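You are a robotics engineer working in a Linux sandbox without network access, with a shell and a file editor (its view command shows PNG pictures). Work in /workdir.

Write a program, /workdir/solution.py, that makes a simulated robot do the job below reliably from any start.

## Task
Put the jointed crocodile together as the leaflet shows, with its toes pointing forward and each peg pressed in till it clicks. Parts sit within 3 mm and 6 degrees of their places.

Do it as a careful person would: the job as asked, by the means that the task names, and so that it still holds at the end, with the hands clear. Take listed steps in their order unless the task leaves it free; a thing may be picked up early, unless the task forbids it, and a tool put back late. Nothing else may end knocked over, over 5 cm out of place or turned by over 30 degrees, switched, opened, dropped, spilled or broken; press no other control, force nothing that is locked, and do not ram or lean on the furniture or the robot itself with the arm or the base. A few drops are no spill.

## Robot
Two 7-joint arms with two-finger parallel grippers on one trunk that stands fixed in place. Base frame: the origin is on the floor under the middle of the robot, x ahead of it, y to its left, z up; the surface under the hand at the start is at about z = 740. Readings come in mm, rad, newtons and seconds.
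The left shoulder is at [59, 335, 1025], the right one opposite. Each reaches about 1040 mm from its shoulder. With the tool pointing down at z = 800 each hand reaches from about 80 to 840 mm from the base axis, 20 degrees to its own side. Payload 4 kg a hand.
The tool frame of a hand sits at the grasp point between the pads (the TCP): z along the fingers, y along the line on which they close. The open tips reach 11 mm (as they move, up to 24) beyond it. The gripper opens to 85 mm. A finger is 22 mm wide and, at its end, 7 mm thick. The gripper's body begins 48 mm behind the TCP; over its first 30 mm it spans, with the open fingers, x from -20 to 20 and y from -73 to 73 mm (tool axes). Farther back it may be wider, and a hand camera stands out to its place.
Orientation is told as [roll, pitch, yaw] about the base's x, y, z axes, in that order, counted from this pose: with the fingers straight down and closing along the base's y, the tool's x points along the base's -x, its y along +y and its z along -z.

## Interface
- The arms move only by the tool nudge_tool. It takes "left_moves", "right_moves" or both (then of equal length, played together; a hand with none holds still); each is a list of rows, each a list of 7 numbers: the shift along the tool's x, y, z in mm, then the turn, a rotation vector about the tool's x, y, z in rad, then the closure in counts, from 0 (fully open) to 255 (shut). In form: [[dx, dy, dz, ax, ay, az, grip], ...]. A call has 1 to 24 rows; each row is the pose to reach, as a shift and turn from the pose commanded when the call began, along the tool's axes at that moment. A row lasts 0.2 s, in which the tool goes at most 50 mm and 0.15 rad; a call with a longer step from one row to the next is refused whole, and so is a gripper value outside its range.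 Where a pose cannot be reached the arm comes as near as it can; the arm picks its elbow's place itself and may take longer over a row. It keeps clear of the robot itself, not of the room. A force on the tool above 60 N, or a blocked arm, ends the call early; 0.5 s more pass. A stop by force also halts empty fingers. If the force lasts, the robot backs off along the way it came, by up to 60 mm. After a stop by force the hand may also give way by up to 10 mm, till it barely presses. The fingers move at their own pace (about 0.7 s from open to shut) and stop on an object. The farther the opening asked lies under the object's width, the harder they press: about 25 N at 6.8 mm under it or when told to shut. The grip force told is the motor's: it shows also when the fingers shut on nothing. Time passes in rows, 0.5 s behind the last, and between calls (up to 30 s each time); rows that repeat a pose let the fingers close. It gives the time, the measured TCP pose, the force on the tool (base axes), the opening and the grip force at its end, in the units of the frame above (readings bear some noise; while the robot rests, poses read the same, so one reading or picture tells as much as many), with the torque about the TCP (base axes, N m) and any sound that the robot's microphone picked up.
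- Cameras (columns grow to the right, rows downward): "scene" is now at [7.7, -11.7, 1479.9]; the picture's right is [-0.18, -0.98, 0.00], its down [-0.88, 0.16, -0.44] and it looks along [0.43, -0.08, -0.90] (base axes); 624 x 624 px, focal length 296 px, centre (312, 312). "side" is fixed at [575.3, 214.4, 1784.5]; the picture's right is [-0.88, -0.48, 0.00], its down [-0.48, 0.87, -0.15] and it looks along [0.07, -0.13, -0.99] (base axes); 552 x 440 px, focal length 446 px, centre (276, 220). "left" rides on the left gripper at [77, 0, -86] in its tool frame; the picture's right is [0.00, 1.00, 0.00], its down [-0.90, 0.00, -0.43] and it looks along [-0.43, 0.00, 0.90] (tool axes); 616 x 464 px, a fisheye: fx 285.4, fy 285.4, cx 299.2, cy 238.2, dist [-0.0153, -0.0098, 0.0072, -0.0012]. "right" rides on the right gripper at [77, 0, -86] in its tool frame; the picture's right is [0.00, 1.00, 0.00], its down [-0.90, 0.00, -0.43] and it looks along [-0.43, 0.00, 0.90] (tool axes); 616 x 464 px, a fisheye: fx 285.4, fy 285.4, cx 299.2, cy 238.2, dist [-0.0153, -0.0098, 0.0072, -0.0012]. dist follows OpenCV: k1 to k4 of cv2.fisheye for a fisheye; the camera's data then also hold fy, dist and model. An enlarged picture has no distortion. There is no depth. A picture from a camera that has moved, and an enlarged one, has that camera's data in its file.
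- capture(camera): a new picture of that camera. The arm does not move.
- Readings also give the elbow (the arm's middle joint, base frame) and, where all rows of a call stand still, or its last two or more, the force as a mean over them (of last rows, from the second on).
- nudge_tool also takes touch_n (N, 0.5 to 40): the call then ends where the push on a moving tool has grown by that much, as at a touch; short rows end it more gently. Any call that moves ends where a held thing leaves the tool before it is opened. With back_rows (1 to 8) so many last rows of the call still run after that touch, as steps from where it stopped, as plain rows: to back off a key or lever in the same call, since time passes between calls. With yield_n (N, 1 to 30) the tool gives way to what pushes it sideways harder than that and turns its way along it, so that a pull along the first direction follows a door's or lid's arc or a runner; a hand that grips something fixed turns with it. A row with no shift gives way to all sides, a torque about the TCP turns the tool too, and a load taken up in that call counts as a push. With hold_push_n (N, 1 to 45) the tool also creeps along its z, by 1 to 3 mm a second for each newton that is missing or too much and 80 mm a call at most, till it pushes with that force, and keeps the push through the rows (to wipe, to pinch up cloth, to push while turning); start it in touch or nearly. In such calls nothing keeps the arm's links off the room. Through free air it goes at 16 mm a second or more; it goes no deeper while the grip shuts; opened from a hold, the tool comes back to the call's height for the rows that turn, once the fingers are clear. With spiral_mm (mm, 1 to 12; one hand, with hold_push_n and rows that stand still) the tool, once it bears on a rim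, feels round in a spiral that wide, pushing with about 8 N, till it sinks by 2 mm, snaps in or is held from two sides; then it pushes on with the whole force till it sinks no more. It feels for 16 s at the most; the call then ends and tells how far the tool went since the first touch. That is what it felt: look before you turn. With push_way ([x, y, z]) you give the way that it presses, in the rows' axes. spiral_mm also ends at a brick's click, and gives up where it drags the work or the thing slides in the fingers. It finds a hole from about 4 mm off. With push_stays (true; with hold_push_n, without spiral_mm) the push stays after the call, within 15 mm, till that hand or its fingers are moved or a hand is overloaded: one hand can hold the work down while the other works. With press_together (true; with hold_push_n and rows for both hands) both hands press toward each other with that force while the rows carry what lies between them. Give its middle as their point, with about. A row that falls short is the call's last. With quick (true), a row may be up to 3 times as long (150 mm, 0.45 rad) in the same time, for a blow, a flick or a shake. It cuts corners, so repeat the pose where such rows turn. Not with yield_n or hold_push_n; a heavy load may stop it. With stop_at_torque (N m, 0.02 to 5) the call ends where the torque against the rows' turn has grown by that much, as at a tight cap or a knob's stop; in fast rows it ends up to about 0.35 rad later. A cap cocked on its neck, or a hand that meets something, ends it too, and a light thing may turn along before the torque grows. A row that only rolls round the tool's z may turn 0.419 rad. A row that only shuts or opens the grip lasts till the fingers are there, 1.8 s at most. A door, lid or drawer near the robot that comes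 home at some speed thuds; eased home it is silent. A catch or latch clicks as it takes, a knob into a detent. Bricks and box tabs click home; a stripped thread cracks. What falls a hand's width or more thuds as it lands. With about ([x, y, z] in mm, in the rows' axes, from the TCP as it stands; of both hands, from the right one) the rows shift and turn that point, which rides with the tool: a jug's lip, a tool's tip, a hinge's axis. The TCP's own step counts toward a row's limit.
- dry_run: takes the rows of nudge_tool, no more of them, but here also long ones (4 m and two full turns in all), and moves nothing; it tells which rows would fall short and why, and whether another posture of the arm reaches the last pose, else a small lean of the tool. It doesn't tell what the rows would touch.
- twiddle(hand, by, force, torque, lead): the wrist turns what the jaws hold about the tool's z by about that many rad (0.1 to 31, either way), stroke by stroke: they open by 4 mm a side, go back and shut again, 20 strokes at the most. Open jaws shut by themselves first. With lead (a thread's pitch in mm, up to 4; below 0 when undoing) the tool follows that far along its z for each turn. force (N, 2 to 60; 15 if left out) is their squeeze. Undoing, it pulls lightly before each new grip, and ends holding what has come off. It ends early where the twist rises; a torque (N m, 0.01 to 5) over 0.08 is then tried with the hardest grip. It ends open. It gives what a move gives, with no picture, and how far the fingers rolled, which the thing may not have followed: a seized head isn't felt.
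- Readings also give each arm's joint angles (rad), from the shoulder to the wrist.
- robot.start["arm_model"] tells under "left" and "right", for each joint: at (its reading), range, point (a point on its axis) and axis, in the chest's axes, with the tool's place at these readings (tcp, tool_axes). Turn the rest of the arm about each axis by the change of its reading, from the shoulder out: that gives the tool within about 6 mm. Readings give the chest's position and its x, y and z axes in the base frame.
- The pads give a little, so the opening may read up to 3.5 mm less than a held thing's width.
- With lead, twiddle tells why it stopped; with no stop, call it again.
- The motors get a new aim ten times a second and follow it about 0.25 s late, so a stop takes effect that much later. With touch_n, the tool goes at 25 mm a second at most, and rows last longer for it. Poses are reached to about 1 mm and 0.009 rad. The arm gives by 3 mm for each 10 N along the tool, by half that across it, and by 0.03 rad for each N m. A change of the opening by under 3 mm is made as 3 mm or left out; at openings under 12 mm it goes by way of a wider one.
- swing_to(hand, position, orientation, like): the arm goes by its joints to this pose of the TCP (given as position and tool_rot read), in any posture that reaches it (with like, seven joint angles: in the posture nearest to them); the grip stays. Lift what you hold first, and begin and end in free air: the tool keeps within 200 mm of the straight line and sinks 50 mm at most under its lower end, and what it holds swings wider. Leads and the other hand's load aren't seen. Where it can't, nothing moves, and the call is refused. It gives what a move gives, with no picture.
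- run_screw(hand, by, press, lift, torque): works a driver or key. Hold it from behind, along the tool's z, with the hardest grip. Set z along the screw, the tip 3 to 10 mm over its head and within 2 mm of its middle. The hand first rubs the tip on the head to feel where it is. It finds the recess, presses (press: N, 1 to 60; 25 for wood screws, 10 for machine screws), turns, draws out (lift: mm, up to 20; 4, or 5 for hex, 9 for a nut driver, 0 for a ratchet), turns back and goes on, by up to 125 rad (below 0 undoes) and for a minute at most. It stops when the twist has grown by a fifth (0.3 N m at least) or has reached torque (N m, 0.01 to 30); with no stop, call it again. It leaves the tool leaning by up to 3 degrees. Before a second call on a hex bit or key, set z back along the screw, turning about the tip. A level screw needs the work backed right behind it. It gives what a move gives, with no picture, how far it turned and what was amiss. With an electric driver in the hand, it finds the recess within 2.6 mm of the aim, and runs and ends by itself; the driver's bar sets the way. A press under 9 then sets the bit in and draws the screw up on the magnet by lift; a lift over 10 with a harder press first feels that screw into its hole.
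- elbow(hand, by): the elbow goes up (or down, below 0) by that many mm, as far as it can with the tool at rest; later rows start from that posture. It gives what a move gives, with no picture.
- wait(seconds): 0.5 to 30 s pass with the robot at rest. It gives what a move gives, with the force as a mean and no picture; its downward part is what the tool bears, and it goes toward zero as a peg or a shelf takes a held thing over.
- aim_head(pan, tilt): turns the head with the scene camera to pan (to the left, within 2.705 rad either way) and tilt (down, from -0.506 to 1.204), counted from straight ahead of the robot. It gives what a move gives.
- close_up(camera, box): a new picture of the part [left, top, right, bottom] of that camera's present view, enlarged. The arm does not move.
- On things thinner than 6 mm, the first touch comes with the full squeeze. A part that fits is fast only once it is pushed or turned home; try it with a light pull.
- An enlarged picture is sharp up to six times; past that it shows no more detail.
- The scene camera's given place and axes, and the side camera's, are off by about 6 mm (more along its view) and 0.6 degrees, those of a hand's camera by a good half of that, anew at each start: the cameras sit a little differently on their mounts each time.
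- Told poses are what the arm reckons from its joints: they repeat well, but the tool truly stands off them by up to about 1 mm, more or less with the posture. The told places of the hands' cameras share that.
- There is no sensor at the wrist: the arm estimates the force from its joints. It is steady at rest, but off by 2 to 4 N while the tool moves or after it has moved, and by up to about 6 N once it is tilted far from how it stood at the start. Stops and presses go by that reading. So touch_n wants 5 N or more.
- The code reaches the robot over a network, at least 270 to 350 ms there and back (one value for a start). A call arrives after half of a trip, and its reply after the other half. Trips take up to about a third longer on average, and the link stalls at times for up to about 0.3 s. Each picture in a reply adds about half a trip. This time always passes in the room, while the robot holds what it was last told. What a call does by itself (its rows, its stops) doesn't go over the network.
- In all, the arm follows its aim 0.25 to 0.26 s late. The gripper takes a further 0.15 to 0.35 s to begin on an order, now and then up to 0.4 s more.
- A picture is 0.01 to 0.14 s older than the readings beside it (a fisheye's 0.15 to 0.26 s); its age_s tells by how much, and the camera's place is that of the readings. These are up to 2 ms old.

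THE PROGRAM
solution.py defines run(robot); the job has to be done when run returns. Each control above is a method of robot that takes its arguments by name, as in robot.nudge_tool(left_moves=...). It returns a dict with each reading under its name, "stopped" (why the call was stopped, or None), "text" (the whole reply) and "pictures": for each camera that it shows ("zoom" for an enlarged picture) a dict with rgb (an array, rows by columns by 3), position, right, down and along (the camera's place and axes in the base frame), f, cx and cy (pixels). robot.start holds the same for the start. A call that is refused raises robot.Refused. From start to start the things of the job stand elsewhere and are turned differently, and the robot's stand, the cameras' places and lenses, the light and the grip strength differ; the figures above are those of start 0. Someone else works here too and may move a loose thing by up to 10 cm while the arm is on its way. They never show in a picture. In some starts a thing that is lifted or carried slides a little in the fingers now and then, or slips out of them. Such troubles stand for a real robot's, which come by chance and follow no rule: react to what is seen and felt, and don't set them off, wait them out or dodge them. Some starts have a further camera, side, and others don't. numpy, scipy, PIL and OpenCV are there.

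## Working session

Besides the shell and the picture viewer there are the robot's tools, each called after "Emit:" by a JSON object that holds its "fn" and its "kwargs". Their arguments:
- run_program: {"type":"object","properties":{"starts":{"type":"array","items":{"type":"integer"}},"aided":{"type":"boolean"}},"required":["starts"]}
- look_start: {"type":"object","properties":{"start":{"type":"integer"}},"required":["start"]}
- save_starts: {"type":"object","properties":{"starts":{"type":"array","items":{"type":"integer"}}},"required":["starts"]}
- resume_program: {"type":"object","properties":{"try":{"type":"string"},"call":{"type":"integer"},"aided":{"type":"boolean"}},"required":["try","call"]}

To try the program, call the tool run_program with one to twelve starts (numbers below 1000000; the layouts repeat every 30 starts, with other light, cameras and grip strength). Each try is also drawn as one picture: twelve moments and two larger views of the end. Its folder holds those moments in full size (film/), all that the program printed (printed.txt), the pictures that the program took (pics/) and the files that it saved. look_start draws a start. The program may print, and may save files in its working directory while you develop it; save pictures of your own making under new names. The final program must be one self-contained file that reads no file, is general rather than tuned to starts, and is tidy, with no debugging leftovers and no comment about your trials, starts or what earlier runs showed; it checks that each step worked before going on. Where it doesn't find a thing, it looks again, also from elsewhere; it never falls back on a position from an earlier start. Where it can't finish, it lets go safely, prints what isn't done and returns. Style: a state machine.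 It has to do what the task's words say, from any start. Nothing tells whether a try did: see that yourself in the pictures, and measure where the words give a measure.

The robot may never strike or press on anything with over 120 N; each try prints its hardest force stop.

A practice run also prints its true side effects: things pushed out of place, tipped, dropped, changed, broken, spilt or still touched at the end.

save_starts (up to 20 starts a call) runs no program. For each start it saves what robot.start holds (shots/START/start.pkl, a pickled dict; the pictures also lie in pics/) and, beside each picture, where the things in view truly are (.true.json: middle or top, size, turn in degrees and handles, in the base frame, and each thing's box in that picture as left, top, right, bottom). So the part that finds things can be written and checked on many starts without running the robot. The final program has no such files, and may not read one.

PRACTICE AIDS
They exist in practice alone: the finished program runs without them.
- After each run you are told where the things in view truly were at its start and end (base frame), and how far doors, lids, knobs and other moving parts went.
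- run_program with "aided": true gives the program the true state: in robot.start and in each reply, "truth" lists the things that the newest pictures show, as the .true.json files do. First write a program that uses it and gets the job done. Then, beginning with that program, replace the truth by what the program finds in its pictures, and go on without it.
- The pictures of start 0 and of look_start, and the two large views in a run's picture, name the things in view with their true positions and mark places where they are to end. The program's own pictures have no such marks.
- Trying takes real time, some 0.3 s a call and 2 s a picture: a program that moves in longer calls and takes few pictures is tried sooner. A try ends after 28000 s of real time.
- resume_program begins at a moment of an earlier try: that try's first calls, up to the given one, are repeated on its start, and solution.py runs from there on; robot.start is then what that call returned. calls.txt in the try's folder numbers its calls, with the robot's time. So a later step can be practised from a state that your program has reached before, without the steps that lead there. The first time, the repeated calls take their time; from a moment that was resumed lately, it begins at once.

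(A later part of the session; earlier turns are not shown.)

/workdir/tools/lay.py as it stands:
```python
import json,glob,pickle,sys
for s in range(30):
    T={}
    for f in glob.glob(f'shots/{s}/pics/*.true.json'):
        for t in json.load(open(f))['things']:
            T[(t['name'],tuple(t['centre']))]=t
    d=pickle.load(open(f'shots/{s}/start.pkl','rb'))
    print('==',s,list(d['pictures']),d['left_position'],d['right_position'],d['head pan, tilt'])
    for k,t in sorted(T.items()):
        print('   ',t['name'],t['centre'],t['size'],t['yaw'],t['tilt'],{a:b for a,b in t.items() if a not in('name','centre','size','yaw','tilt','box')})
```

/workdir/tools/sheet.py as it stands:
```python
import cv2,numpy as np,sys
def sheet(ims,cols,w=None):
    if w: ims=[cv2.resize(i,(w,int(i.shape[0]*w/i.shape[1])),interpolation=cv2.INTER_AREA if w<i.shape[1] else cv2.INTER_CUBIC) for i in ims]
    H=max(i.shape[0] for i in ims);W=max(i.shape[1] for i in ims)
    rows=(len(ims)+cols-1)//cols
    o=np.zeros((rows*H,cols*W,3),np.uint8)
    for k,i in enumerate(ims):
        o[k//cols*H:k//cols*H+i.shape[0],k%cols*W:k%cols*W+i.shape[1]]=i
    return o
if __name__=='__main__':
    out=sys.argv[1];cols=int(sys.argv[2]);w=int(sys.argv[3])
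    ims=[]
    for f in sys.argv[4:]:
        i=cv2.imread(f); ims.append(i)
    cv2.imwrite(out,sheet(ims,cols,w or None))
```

View /workdir/view/a.png

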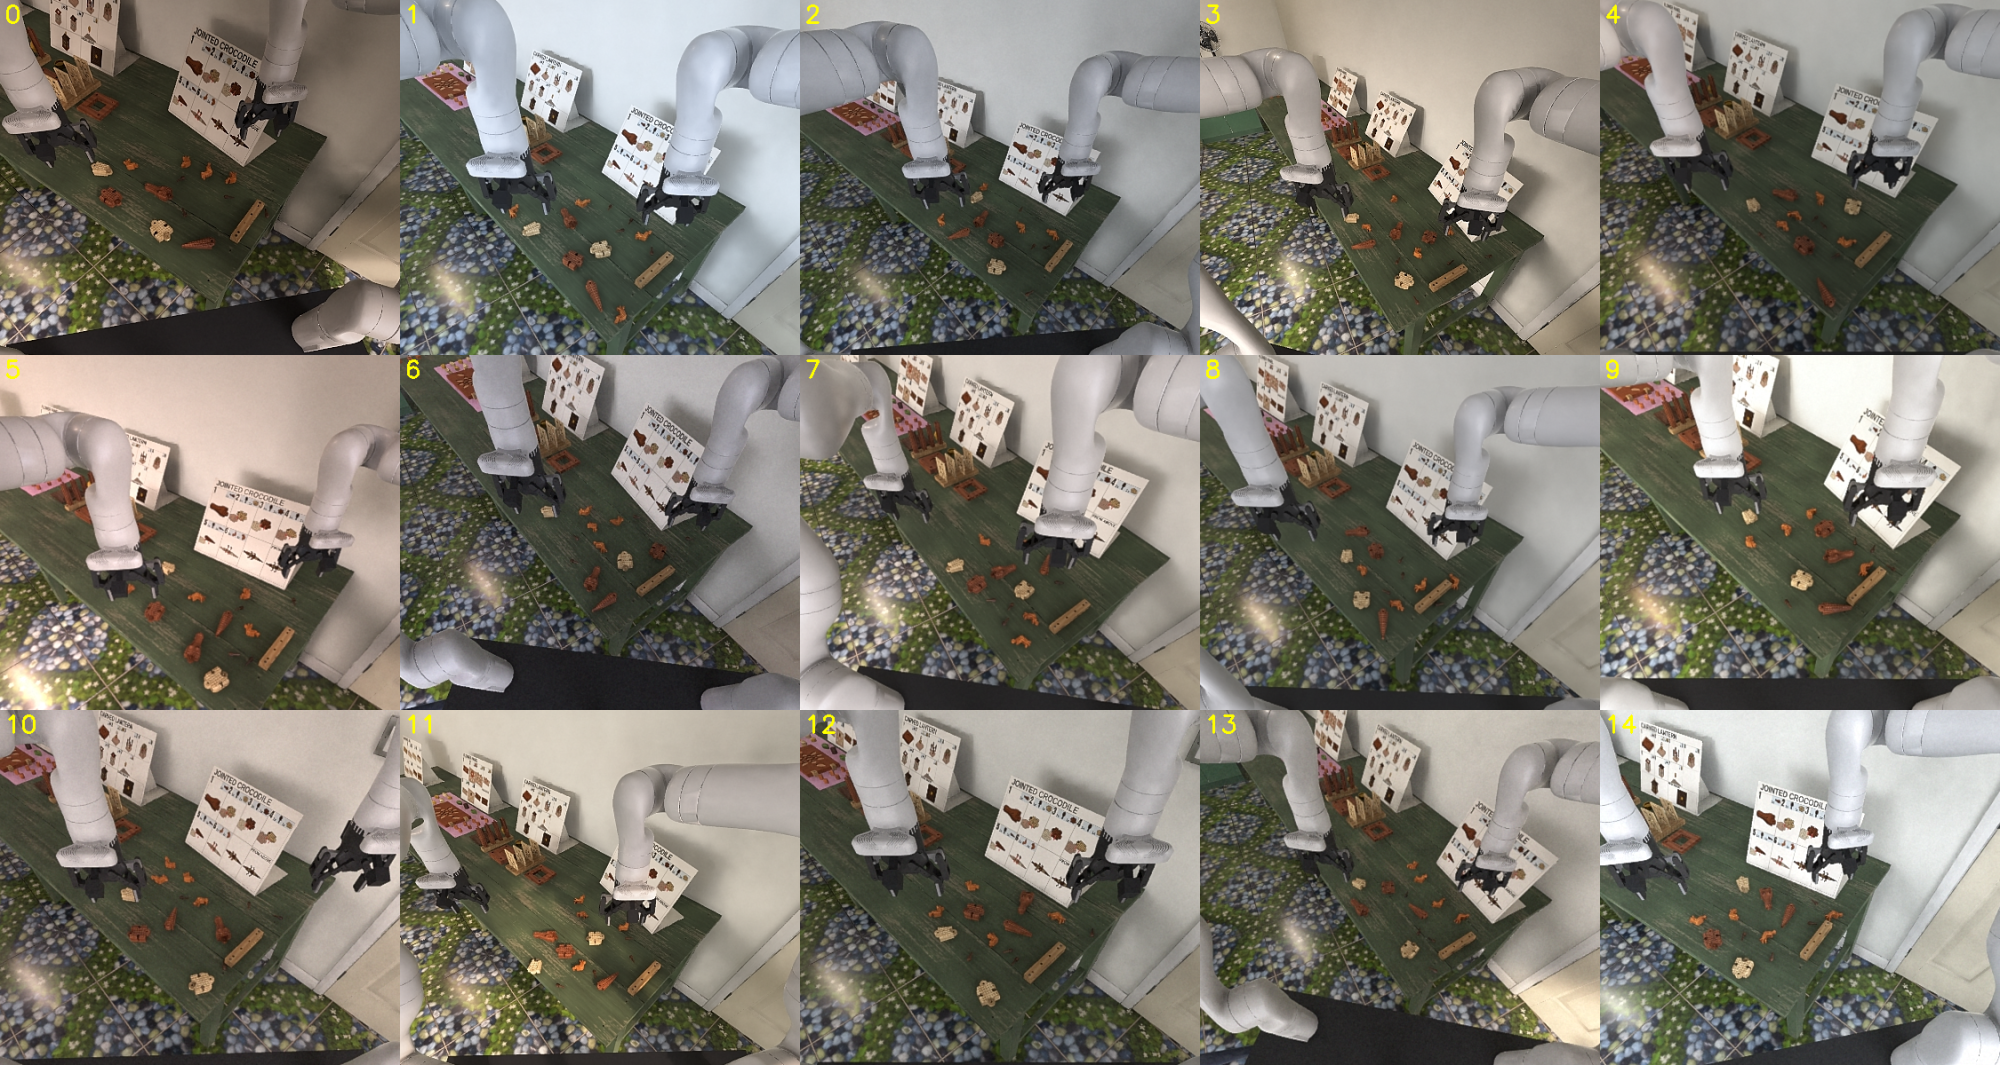

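View /workdir/view/b.png

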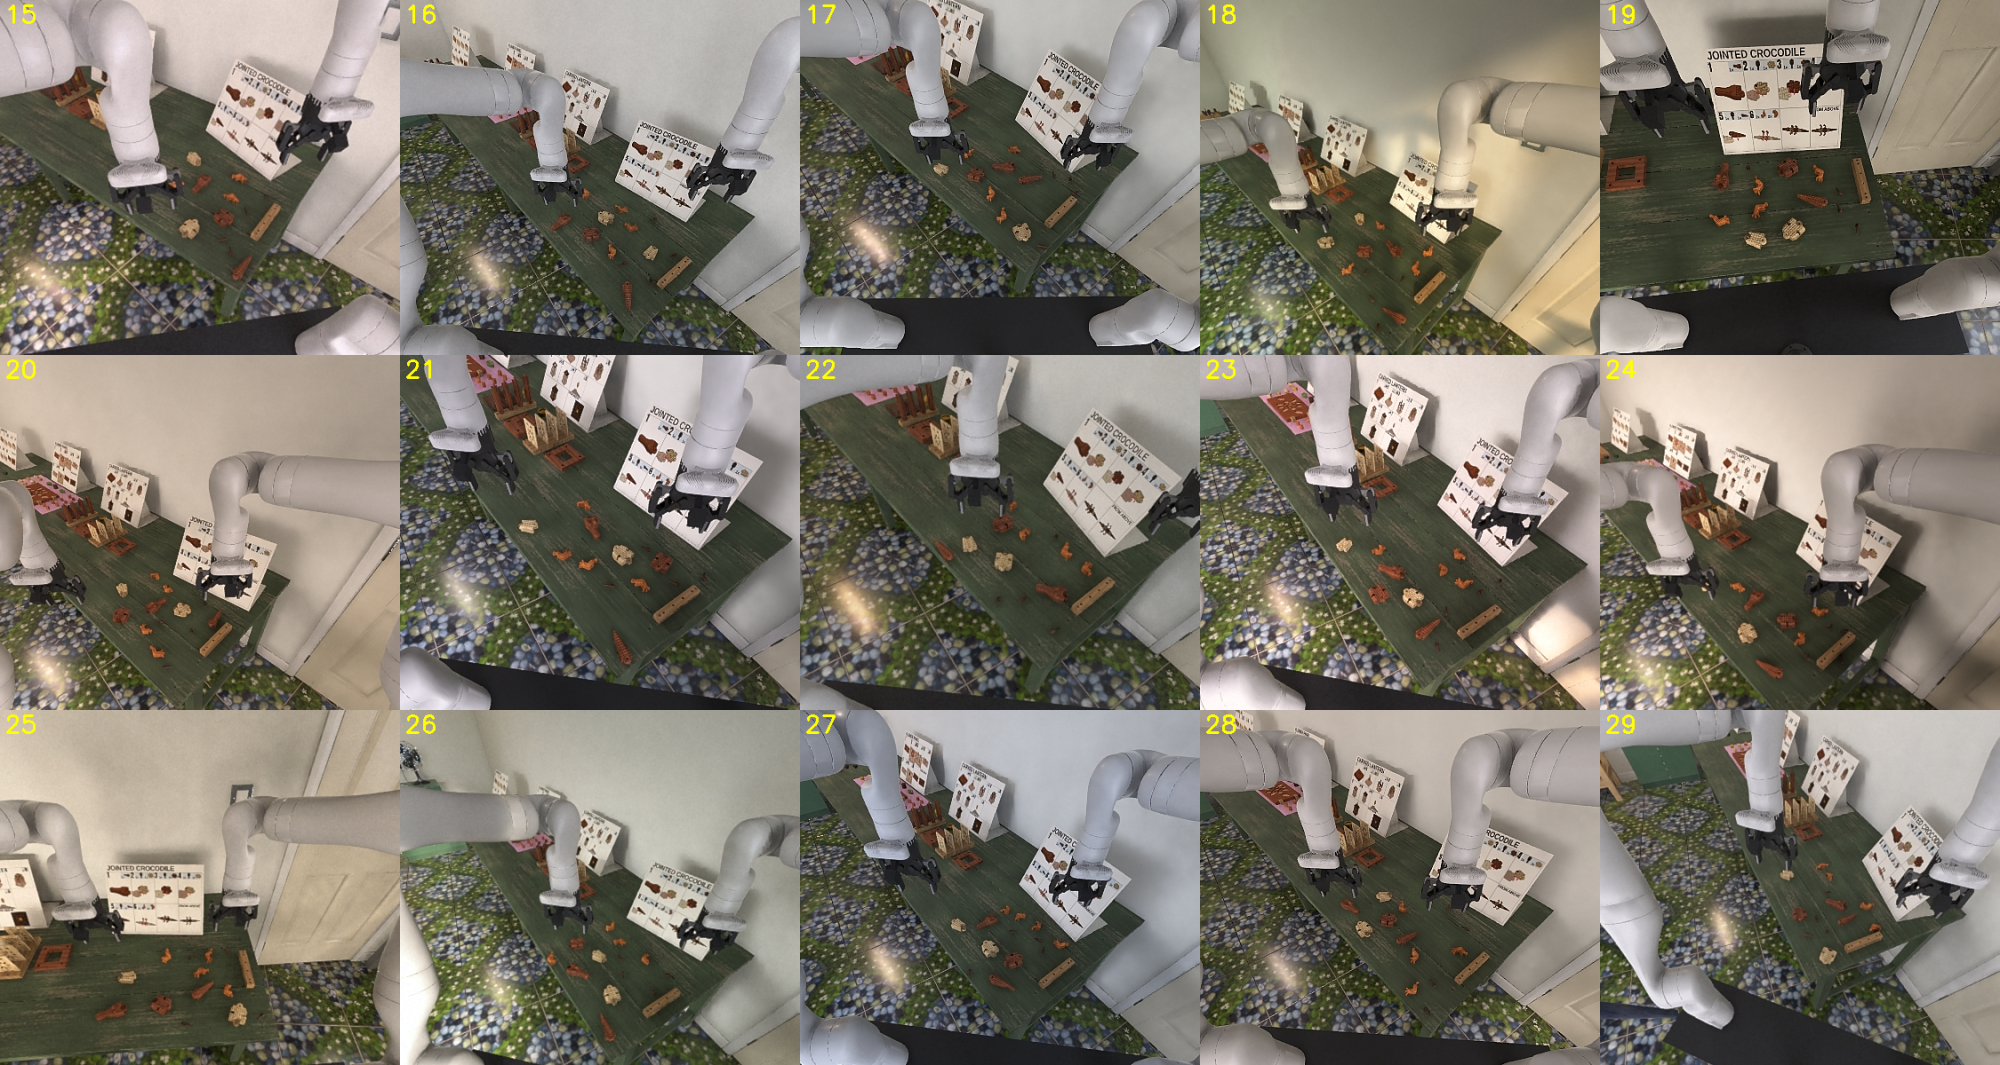

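```bash
cd /workdir; python3 tools/lay.py | grep -A15 -E "^== (19|25) "; cat > tools/base.py <<'E'
import numpy as np, cv2, pickle, time
from scipy.spatial.transform import Rotation as Rot
R0=np.diag([-1.,1.,-1.])
def rpy2R(r): return Rot.from_euler('xyz',r).as_matrix()@R0
def R2rpy(R): return Rot.from_matrix(R@R0).as_euler('xyz')
def Rz(a): return Rot.from_euler('z',a).as_matrix()
def project(p,X):
    X=np.atleast_2d(X)-p['position']
    c=np.stack([X@p['right'],X@p['down'],X@p['along']],-1)
    if p.get('model')=='fisheye':
        r=np.hypot(c[:,0],c[:,1]); th=np.arctan2(r,c[:,2]); k=p['dist']
        td=th*(1+k[0]*th**2+k[1]*th**4+k[2]*th**6+k[3]*th**8)
        s=td/np.maximum(r,1e-9)
        return np.stack([p['cx']+p['f']*c[:,0]*s,p['cy']+p.get('fy',p['f'])*c[:,1]*s],-1)
    return np.stack([p['cx']+p['f']*c[:,0]/c[:,2],p['cy']+p.get('fy',p['f'])*c[:,1]/c[:,2]],-1)
class Bot:
    def __init__(s,robot):
        s.r=robot; s.last=robot.start; s.grip={'left':0,'right':0}; s.truth=robot.start.get('truth')
        s.cmd={h:s.pose(h) for h in('left','right')}
    def pose(s,h): return np.array(s.last[h+'_position'],float),rpy2R(s.last[h+'_tool_rot'])
    def call(s,name,**k):
        o=getattr(s.r,name)(**k)
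        if 'left_position' in o: s.last=o
        return o
    def go(s,h,p,R=None,grip=None,step=45,astep=0.14,hold=0,**k):
        while True:
            p0,Ra=s.cmd[h]
            if R is None: R=Ra
            if grip is not None: s.grip[h]=grip
            d=Ra.T@(np.array(p,float)-p0); w=Rot.from_matrix(Ra.T@R).as_rotvec()
            n=max(1,int(np.ceil(max(np.linalg.norm(d)/step,np.linalg.norm(w)/astep))))
            m=min(n,24-hold)
            rows=[[*map(float,d*i/n),*map(float,w*i/n),s.grip[h]] for i in range(1,m+1)]
            rows+=[rows[-1]]*hold
            o=s.call('nudge_tool',**{h+'_moves':rows},**k)
            s.cmd[h]=(p0+Ra@d*m/n,Ra@Rot.from_rotvec(w*m/n).as_matrix())
            if o['stopped']:
                s.cmd[h]=s.pose(h); return o
            if m==n: return o
def save(name,o):
    pickle.dump(o,open(name+'.pkl','wb'))
E
cat tools/base.py > solution.py; cat >> solution.py <<'E'
def run(robot):
    b=Bot(robot)
    T={}
    print(robot.start['truth'])
    o=robot.close_up(camera='scene',box=[200,220,330,320]); print(o['text']); print(o.keys(), {k:v for k,v in o['pictures']['zoom'].items() if k!='rgb'}, o['pictures']['zoom']['rgb'].shape)
    o=b.go('right',[550,-100,950],rpy2R([0,-0.9,0])); print(o['text']); print(o.keys(), o['pictures'].keys())
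    o=robot.capture(camera='right'); print(o['text'])
    o=robot.close_up(camera='right',box=[150,50,450,300]); print(o['text']);print({k:v for k,v in o['pictures']['zoom'].items() if k!='rgb'}, o['pictures']['zoom']['rgb'].shape)
E
```

```text
== 19 ['scene', 'right', 'left', 'side'] [425.0, 177.4, 1079.2] [439.0, -137.8, 1084.8] [-0.117, 1.201]
    chest piece [320.0, -32.0, 752.0] [77.0, 56.0, 24.0] -50.0 0 {'foot_top_z': [740.0, 764.0]}
    crocodile head [550.0, 185.0, 752.0] [107.0, 46.0, 24.0] 167.0 0 {'foot_top_z': [740.0, 764.0]}
    hinge peg [303.0, -236.0, 746.0] [13.0, 13.0, 35.0] 165.0 90 {'foot_top_z': [740.0, 753.0]}
    hinge peg [381.0, -191.0, 746.0] [13.0, 13.0, 35.0] 9.0 90 {'foot_top_z': [740.0, 753.0]}
    hinge peg [443.0, -201.0, 746.0] [13.0, 13.0, 35.0] 23.0 90 {'foot_top_z': [740.0, 753.0]}
    hinge peg [567.0, 96.0, 746.0] [13.0, 13.0, 35.0] -167.0 90 {'foot_top_z': [740.0, 753.0]}
    hip piece [557.0, -40.0, 752.0] [77.0, 56.0, 24.0] 122.0 0 {'foot_top_z': [740.0, 764.0]}
    jointed crocodile leaflet [732.0, -33.0, 873.0] [420.0, 193.0, 265.0] -92.0 0 {'foot_top_z': [740.0, 1005.0]}
    left leg [496.0, 68.0, 750.0] [37.0, 62.0, 20.0] -80.0 0 {'foot_top_z': [740.0, 761.0]}
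    left leg [520.0, -143.0, 750.0] [37.0, 62.0, 20.0] -64.0 0 {'foot_top_z': [740.0, 761.0]}
    right leg [382.0, 197.0, 750.0] [37.0, 62.0, 20.0] 152.0 0 {'foot_top_z': [740.0, 761.0]}
    right leg [402.0, 67.0, 750.0] [37.0, 62.0, 20.0] 27.0 0 {'foot_top_z': [740.0, 761.0]}
    tail tip [422.0, -107.0, 752.0] [104.0, 33.0, 24.0] 62.0 0 {'foot_top_z': [740.0, 764.0]}
    upper tail piece [300.0, 87.0, 752.0] [71.0, 48.0, 24.0] 68.0 0 {'foot_top_z': [740.0, 764.0]}
== 20 ['scene', 'right', 'left', 'side'] [505.0, 370.9, 987.3] [448.2, -101.0, 1048.5] [-0.049, 0.82]
--
== 25 ['scene', 'right', 'left', 'side'] [485.7, 244.8, 1015.5] [523.9, -140.8, 997.3] [-0.065, 0.876]
    chest piece [334.0, -164.0, 752.0] [77.0, 56.0, 24.0] 159.0 0 {'foot_top_z': [740.0, 764.0]}
    crocodile head [378.0, 279.0, 752.0] [107.0, 46.0, 24.0] -72.0 0 {'foot_top_z': [740.0, 764.0]}
    hinge peg [316.0, 19.0, 746.0] [13.0, 13.0, 35.0] -107.0 90 {'foot_top_z': [740.0, 753.0]}
    hinge peg [322.0, -241.0, 746.0] [13.0, 13.0, 35.0] 126.0 90 {'foot_top_z': [740.0, 753.0]}
    hinge peg [602.0, -18.0, 746.0] [13.0, 13.0, 35.0] -73.0 90 {'foot_top_z': [740.0, 753.0]}
    hinge peg [621.0, -169.0, 746.0] [13.0, 13.0, 35.0] 38.0 90 {'foot_top_z': [740.0, 753.0]}
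    hip piece [394.0, 103.0, 752.0] [77.0, 56.0, 24.0] 60.0 0 {'foot_top_z': [740.0, 764.0]}
    jointed crocodile leaflet [849.0, 124.0, 873.0] [420.0, 193.0, 265.0] -95.0 0 {'foot_top_z': [740.0, 1005.0]}
    left leg [431.0, -146.0, 750.0] [37.0, 62.0, 20.0] 111.0 0 {'foot_top_z': [740.0, 761.0]}
    left leg [616.0, 89.0, 750.0] [37.0, 62.0, 20.0] -93.0 0 {'foot_top_z': [740.0, 761.0]}
    right leg [521.0, -51.0, 750.0] [37.0, 62.0, 20.0] 0.0 0 {'foot_top_z': [740.0, 761.0]}
    right leg [602.0, -93.0, 750.0] [37.0, 62.0, 20.0] 61.0 0 {'foot_top_z': [740.0, 761.0]}
    tail tip [443.0, -51.0, 752.0] [104.0, 33.0, 24.0] -54.0 0 {'foot_top_z': [740.0, 764.0]}
    top frame [649.0, 565.0, 747.0] [122.0, 122.0, 14.0] -87.0 0 {'foot_top_z': [740.0, 754.0]}
    upper tail piece [518.0, 241.0, 752.0] [71.0, 48.0, 24.0] 90.0 0 {'foot_top_z': [740.0, 764.0]}
```

Emit:
{"fn": "run_program", "kwargs": {"starts": [25], "aided": true}}

```text
start 25: the program ran to its end; ended at 5 s after 4 calls; force stops 0; side effects: none; picture: runs/004_start25/film.png
truly, at the start (base frame, mm): crocodile head middle [378.0, 279.0, 752.0], turned -72.0 degrees; chest piece middle [334.0, -164.0, 752.0], turned 159.0 degrees; hip piece middle [394.0, 103.0, 752.0], turned 60.0 degrees; upper tail piece middle [518.0, 241.0, 752.0], turned 90.0 degrees; tail tip middle [443.0, -51.0, 752.0], turned -54.0 degrees; right leg middle [521.0, -51.0, 750.0], turned 0.0 degrees; left leg middle [616.0, 89.0, 750.0], turned -93.0 degrees; right leg middle [602.0, -93.0, 750.0], turned 61.0 degrees; left leg middle [431.0, -146.0, 750.0], turned 111.0 degrees; hinge peg middle [621.0, -169.0, 746.0], turned 38.0 degrees; hinge peg middle [316.0, 19.0, 746.0], turned -107.0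 degrees; hinge peg middle [602.0, -18.0, 746.0], turned -73.0 degrees; hinge peg middle [322.0, -241.0, 746.0], turned 126.0 degrees; jointed crocodile leaflet middle [849.0, 124.0, 873.0], turned -95.0 degrees; top frame middle [649.0, 565.0, 747.0], turned -87.0 degrees
truly, at the end (base frame, mm): crocodile head middle [378.0, 279.0, 752.0], turned -72.0 degrees; chest piece middle [334.0, -164.0, 752.0], turned 159.0 degrees; hip piece middle [394.0, 103.0, 752.0], turned 60.0 degrees; upper tail piece middle [518.0, 241.0, 752.0], turned 90.0 degrees; tail tip middle [443.0, -51.0, 752.0], turned -54.0 degrees; right leg middle [521.0, -51.0, 750.0], turned 0.0 degrees; left leg middle [616.0, 89.0, 750.0], turned -93.0 degrees; right leg middle [602.0, -93.0, 750.0], turned 61.0 degrees; left leg middle [431.0, -146.0, 750.0], turned 111.0 degrees; hinge peg middle [621.0, -169.0, 746.0], turned 38.0 degrees; hinge peg middle [316.0, 19.0, 746.0], turned -107.0 degrees; hinge peg middle [602.0, -18.0, 746.0], turned -73.0 degrees; hinge peg middle [322.0, -241.0, 746.0], turned 126.0 degrees; jointed crocodile leaflet middle [849.0, 124.0, 873.0], turned -95.0 degrees; top frame middle [649.0, 565.0, 747.0], turned -87.0 degrees
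0], 'size': [13.0, 13.0, 35.0], 'yaw': -73.0, 'tilt': 90, 'foot_top_z': [740.0, 753.0]}, {'name': 'hinge peg', 'centre': [322.0, -241.0, 746.0], 'size': [13.0, 13.0, 35.0], 'yaw': 126.0, 'tilt': 90, 'foot_top_z': [740.0, 753.0]}, {'name': 'jointed crocodile leaflet', 'centre': [849.0, 124.0, 873.0], 'size': [420.0, 193.0, 265.0], 'yaw': -95.0, 'tilt': 0, 'foot_top_z': [740.0, 1005.0]}, {'name': 'top frame', 'centre': [649.0, 565.0, 747.0], 'size': [122.0, 122.0, 14.0], 'yaw': -87.0, 'tilt': 0, 'foot_top_z': [740.0, 754.0]}]
4.80 times; it has an f, cx and cy of its own
dict_keys(['stopped', 'text', '4.80 times; it has an f, cx and cy of its own', 'truth', 'pictures']) {'position': array([  24.4,   -5.2, 1497.1]), 'right': array([-0.0642, -0.9979,  0.    ]), 'down': array([-0.7667,  0.0493, -0.6401]), 'along': array([ 0.6388, -0.0411, -0.7683]), 'f': 1202.9, 'cx': 537.6, 'cy': 513.6, 'age_s': 0.039} (624, 624, 3)
t: 3.5
left_position: [485.7, 244.8, 1015.5]
left_tool_rot: [0.0, -0.002, 0.002]
left_contact_force: [0.6, -1.2, -1.5]
left_moment: [0.21, 0.17, 0.03]
left_finger_gap: 85.2
left_gripper_force: 0.1
left_joint angles: [-0.129, 0.367, -0.459, 1.55, 0.169, 1.264, 2.786]
left_elbow: [205.9, 354.9, 1419.1]
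right_position: [549.7, -100.0, 949.8]
right_tool_rot: [-0.005, -0.901, 0.002]
right_contact_force: [-1.3, 0.7, -1.3]
right_moment: [-0.5, -0.29, 0.08]
right_finger_gap: 85.2
right_gripper_force: 0.2
right_joint angles: [0.677, 0.426, -0.096, 2.157, 1.841, 0.632, 0.735]
right_elbow: [198.0, -225.8, 1407.9]
right joints allow a turn about the tool's z of: [3.84, -3.665]
chest position: [-0.1, 0.1, 1024.9]
chest axes: [[1.0, 0.0, 0.0], [0.0, 1.0, 0.0], [0.0, 0.0, 1.0]]
head pan, tilt: [-0.065, 0.876]
dict_keys(['stopped', 'text', 't', 'left_position', 'left_tool_rot', 'left_contact_force', 'left_moment', 'left_finger_gap', 'left_gripper_force', 'left_joint angles', 'left_elbow', 'right_position', 'right_tool_rot', 'right_contact_force', 'right_moment', 'right_finger_gap', 'right_gripper_force', 'right_joint angles', 'right_elbow', "right joints allow a turn about the tool's z of", 'chest position', 'chest axes', 'head pan, tilt', 'truth', 'pictures']) dict_keys([])
taken
1.51 times; it has an f, cx and cy of its own
{'position': array([434.9, -99.9, 943.3]), 'right': array([ 0.0045,  1.    , -0.0056]), 'down': array([0.2238, 0.0044, 0.9746]), 'along': array([ 0.9746, -0.0056, -0.2238]), 'f': 429.6, 'cx': 305.6, 'cy': 448.7, 'age_s': 0.259} (616, 616, 3)
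```

```bash
cd /workdir; ls -R runs/004_start25; cat runs/004_start25/calls.txt; cat runs/004_start25/pics/*zoom.json
```

```text
runs/004_start25:
calls.txt
film
film.png
pics
printed.txt
solution.py

runs/004_start25/film:
00_0s.png
01_0s.png
02_0s.png
03_0s.png
04_0s.png
05_0s.png
06_5s.png
07_5s.png
08_5s.png
09_5s.png
10_5s.png
11_5s.png

runs/004_start25/pics:
000_left.json
000_left.png
000_right.json
000_right.png
000_scene.json
000_scene.png
000_side.json
000_side.png
001_zoom.json
001_zoom.png
003_right.json
003_right.png
004_zoom.json
004_zoom.png
1 0.2 s close_up
2 3.5 s nudge_tool
3 3.8 s capture
4 4.3 s close_up
{"position": [24.4, -5.2, 1497.1], "right": [-0.0642, -0.9979, 0.0], "down": [-0.7667, 0.0493, -0.6401], "along": [0.6388, -0.0411, -0.7683], "f": 1202.9, "cx": 537.6, "cy": 513.6, "age_s": 0.039}{"position": [434.9, -99.9, 943.3], "right": [0.0045, 1.0, -0.0056], "down": [0.2238, 0.0044, 0.9746], "along": [0.9746, -0.0056, -0.2238], "f": 429.6, "cx": 305.6, "cy": 448.7, "age_s": 0.259}
```

View /workdir/runs/004_start25/film.png

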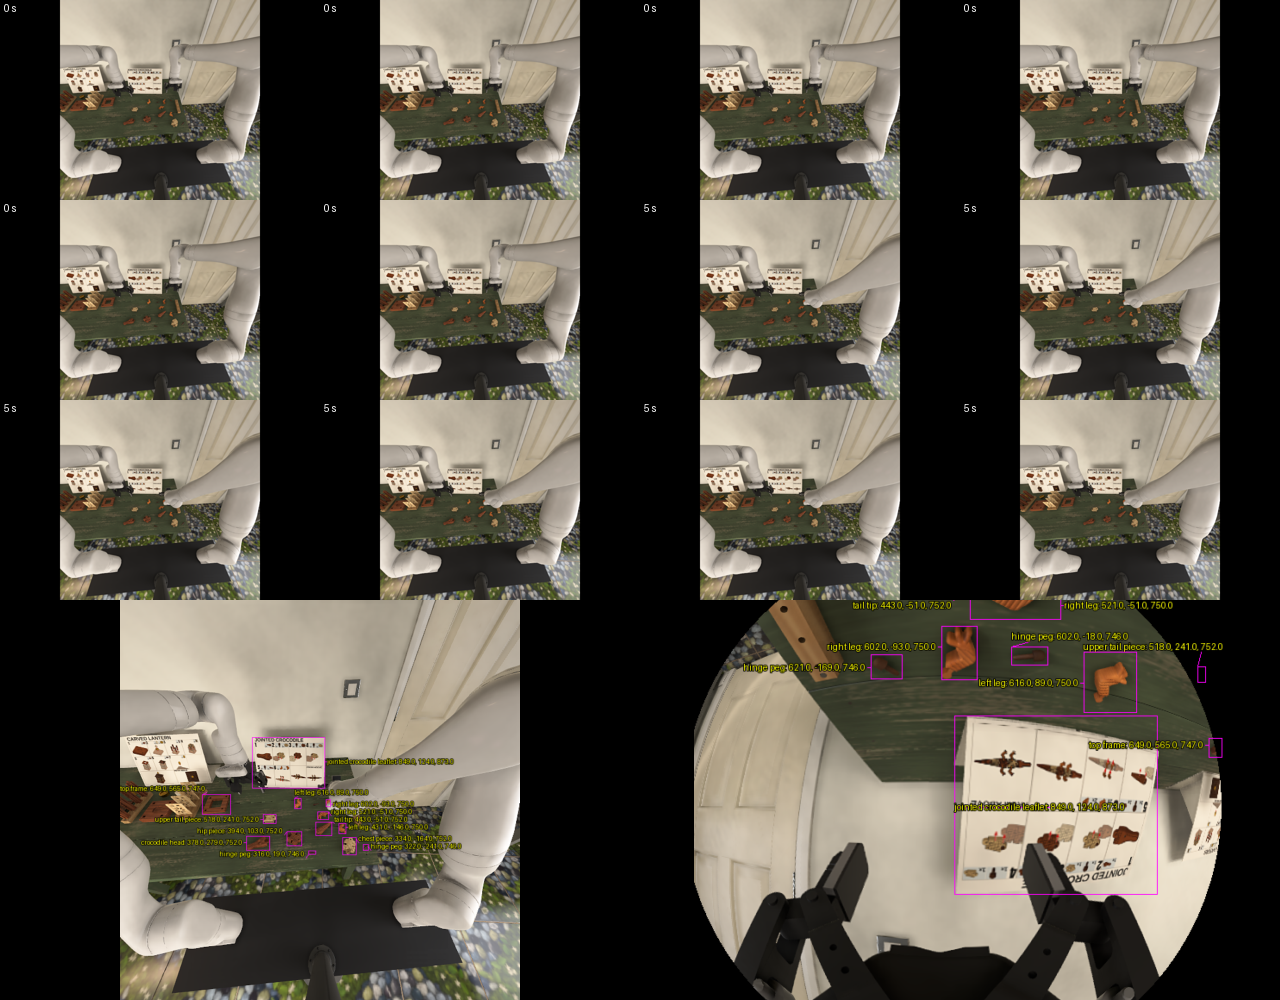

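```bash
cd /workdir; cat >> tools/base.py <<'E'
CAMP=np.array([77.,0,-86]); CAMA=np.array([-0.43,0,0.903])
def zoom_on(b,cam,pic,X,half):
    """close-up round the point X"""
    u=project(pic,X)[0]; d=np.linalg.norm(np.array(X)-pic['position'])
    r=max(pic['f']*half/d,20)
    box=[int(u[0]-r),int(u[1]-r),int(u[0]+r),int(u[1]+r)]
    return b.call('close_up',camera=cam,box=box)['pictures']['zoom']
def handcam(b,h):
    p,R=b.pose(h); s=b.r.start['pictures'][h]
    Rs=rpy2R(b.r.start[h+'_tool_rot']); ps=np.array(b.r.start[h+'_position'])
    M=R@Rs.T
    o=dict(s); o.pop('rgb',None); o['position']=p+M@(s['position']-ps)
    for k in('right','down','along'): o[k]=M@s[k]
    return o
E
cat tools/base.py > solution.py; cat >> solution.py <<'E'
def run(robot):
    b=Bot(robot)
    b.go('left',[400,450,1000])
    R=rpy2R([0,-0.7,-0.08])
    C=np.array([520,140,990.])
    b.go('right',C-R@CAMP,R)
    pic=robot.capture(camera='right')['pictures']['right']
    ya=np.radians(-5); e=np.array([-np.sin(ya),np.cos(ya),0]); f=np.array([np.cos(ya),np.sin(ya),0])
    for z,x in((920,-30),(800,-70)):
        for y in(158,53,-53,-158):
            zoom_on(b,'right',pic,np.array([849,124,z])+e*y+f*x,75)
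    b.go('right',[400,0,950],rpy2R([0,0,0]))
    b.go('left',[300,550,1000])
    for t in robot.start['truth']:
        if t['name'] in('top frame','jointed crocodile leaflet'): continue
        X=np.array(t['centre'])
        if X[1]>260: pass
        R=rpy2R([0,0.25,0])
        C=X+[0,0,190]
        b.go('right',C-R@CAMP,R)
        print(t['name'],t['yaw'],b.pose('right')[0])
        zoom_on(b,'right',handcam(b,'right'),X,62 if 'peg' not in t['name'] else 35)
E
```

```text
(no output)
```

Emit:
{"fn": "run_program", "kwargs": {"starts": [25], "aided": true}}

```text
start 25: the program ran to its end; ended at 56 s after 39 calls; force stops 0; side effects: none; picture: runs/005_start25/film.png
truly, at the start (base frame, mm): crocodile head middle [378.0, 279.0, 752.0], turned -72.0 degrees; chest piece middle [334.0, -164.0, 752.0], turned 159.0 degrees; hip piece middle [394.0, 103.0, 752.0], turned 60.0 degrees; upper tail piece middle [518.0, 241.0, 752.0], turned 90.0 degrees; tail tip middle [443.0, -51.0, 752.0], turned -54.0 degrees; right leg middle [521.0, -51.0, 750.0], turned 0.0 degrees; left leg middle [616.0, 89.0, 750.0], turned -93.0 degrees; right leg middle [602.0, -93.0, 750.0], turned 61.0 degrees; left leg middle [431.0, -146.0, 750.0], turned 111.0 degrees; hinge peg middle [621.0, -169.0, 746.0], turned 38.0 degrees; hinge peg middle [316.0, 19.0, 746.0], turned -107.0 degrees; hinge peg middle [602.0, -18.0, 746.0], turned -73.0 degrees; hinge peg middle [322.0, -241.0, 746.0], turned 126.0 degrees; jointed crocodile leaflet middle [849.0, 124.0, 873.0], turned -95.0 degrees; top frame middle [649.0, 565.0, 747.0], turned -87.0 degrees
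truly, at the end (base frame, mm): crocodile head middle [378.0, 279.0, 752.0], turned -72.0 degrees; chest piece middle [334.0, -164.0, 752.0], turned 159.0 degrees; hip piece middle [394.0, 103.0, 752.0], turned 60.0 degrees; upper tail piece middle [518.0, 241.0, 752.0], turned 90.0 degrees; tail tip middle [443.0, -51.0, 752.0], turned -54.0 degrees; right leg middle [521.0, -51.0, 750.0], turned 0.0 degrees; left leg middle [616.0, 89.0, 750.0], turned -93.0 degrees; right leg middle [602.0, -93.0, 750.0], turned 61.0 degrees; left leg middle [431.0, -146.0, 750.0], turned 111.0 degrees; hinge peg middle [621.0, -169.0, 746.0], turned 38.0 degrees; hinge peg middle [316.0, 19.0, 746.0], turned -107.0 degrees; hinge peg middle [602.0, -18.0, 746.0], turned -73.0 degrees; hinge peg middle [322.0, -241.0, 746.0], turned 126.0 degrees; pierced panel middle [581.0, 710.0, 797.0], turned -90.0 degrees; pierced panel middle [633.0, 710.0, 797.0], turned -90.0 degrees; top frame middle [649.0, 565.0, 747.0], turned -87.0 degrees
crocodile head -72.0 [427.7 249.9 849.9]
chest piece 159.0 [ 383.8 -192.8  847.5]
hip piece 60.0 [444.3  72.9 851.2]
upper tail piece 90.0 [525.1 163.  853.4]
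tail tip -54.0 [ 448.7 -127.9  848.4]
right leg 0.0 [ 527.5 -128.1  848.1]
left leg -93.0 [622.5  11.7 853.2]
right leg 61.0 [ 606.6 -171.1  850.7]
left leg 111.0 [ 436.1 -223.1  844.6]
hinge peg 38.0 [ 626.6 -246.8  845.9]
hinge peg -107.0 [321.9 -57.7 838.1]
hinge peg -73.0 [607.8 -95.8 847.3]
hinge peg 126.0 [ 327.2 -317.7  836.8]
```

```bash
cd /workdir; ls runs/005_start25/pics/*.png; python3 - <<'E'
import sys,glob; sys.path.insert(0,'/workdir/tools')
from sheet import *
fs=sorted(glob.glob('runs/005_start25/pics/*zoom.png'))
ims=[cv2.imread(f)[::-1,::-1] for f in fs]
cv2.imwrite('view/a.png',sheet(ims[:4],2,800))
cv2.imwrite('view/b.png',sheet(ims[4:8],2,800))
cv2.imwrite('view/c.png',sheet(ims[8:],5,400))
E
```

```text
runs/005_start25/pics/000_left.png
runs/005_start25/pics/000_right.png
runs/005_start25/pics/000_scene.png
runs/005_start25/pics/000_side.png
runs/005_start25/pics/004_right.png
runs/005_start25/pics/005_zoom.png
runs/005_start25/pics/006_zoom.png
runs/005_start25/pics/007_zoom.png
runs/005_start25/pics/008_zoom.png
runs/005_start25/pics/009_zoom.png
runs/005_start25/pics/010_zoom.png
runs/005_start25/pics/011_zoom.png
runs/005_start25/pics/012_zoom.png
runs/005_start25/pics/018_zoom.png
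runs/005_start25/pics/020_zoom.png
runs/005_start25/pics/023_zoom.png
runs/005_start25/pics/026_zoom.png
runs/005_start25/pics/028_zoom.png
runs/005_start25/pics/031_zoom.png
runs/005_start25/pics/033_zoom.png
runs/005_start25/pics/036_zoom.png
runs/005_start25/pics/038_zoom.png
runs/005_start25/pics/040_zoom.png
runs/005_start25/pics/043_zoom.png
runs/005_start25/pics/045_zoom.png
runs/005_start25/pics/048_zoom.png
```

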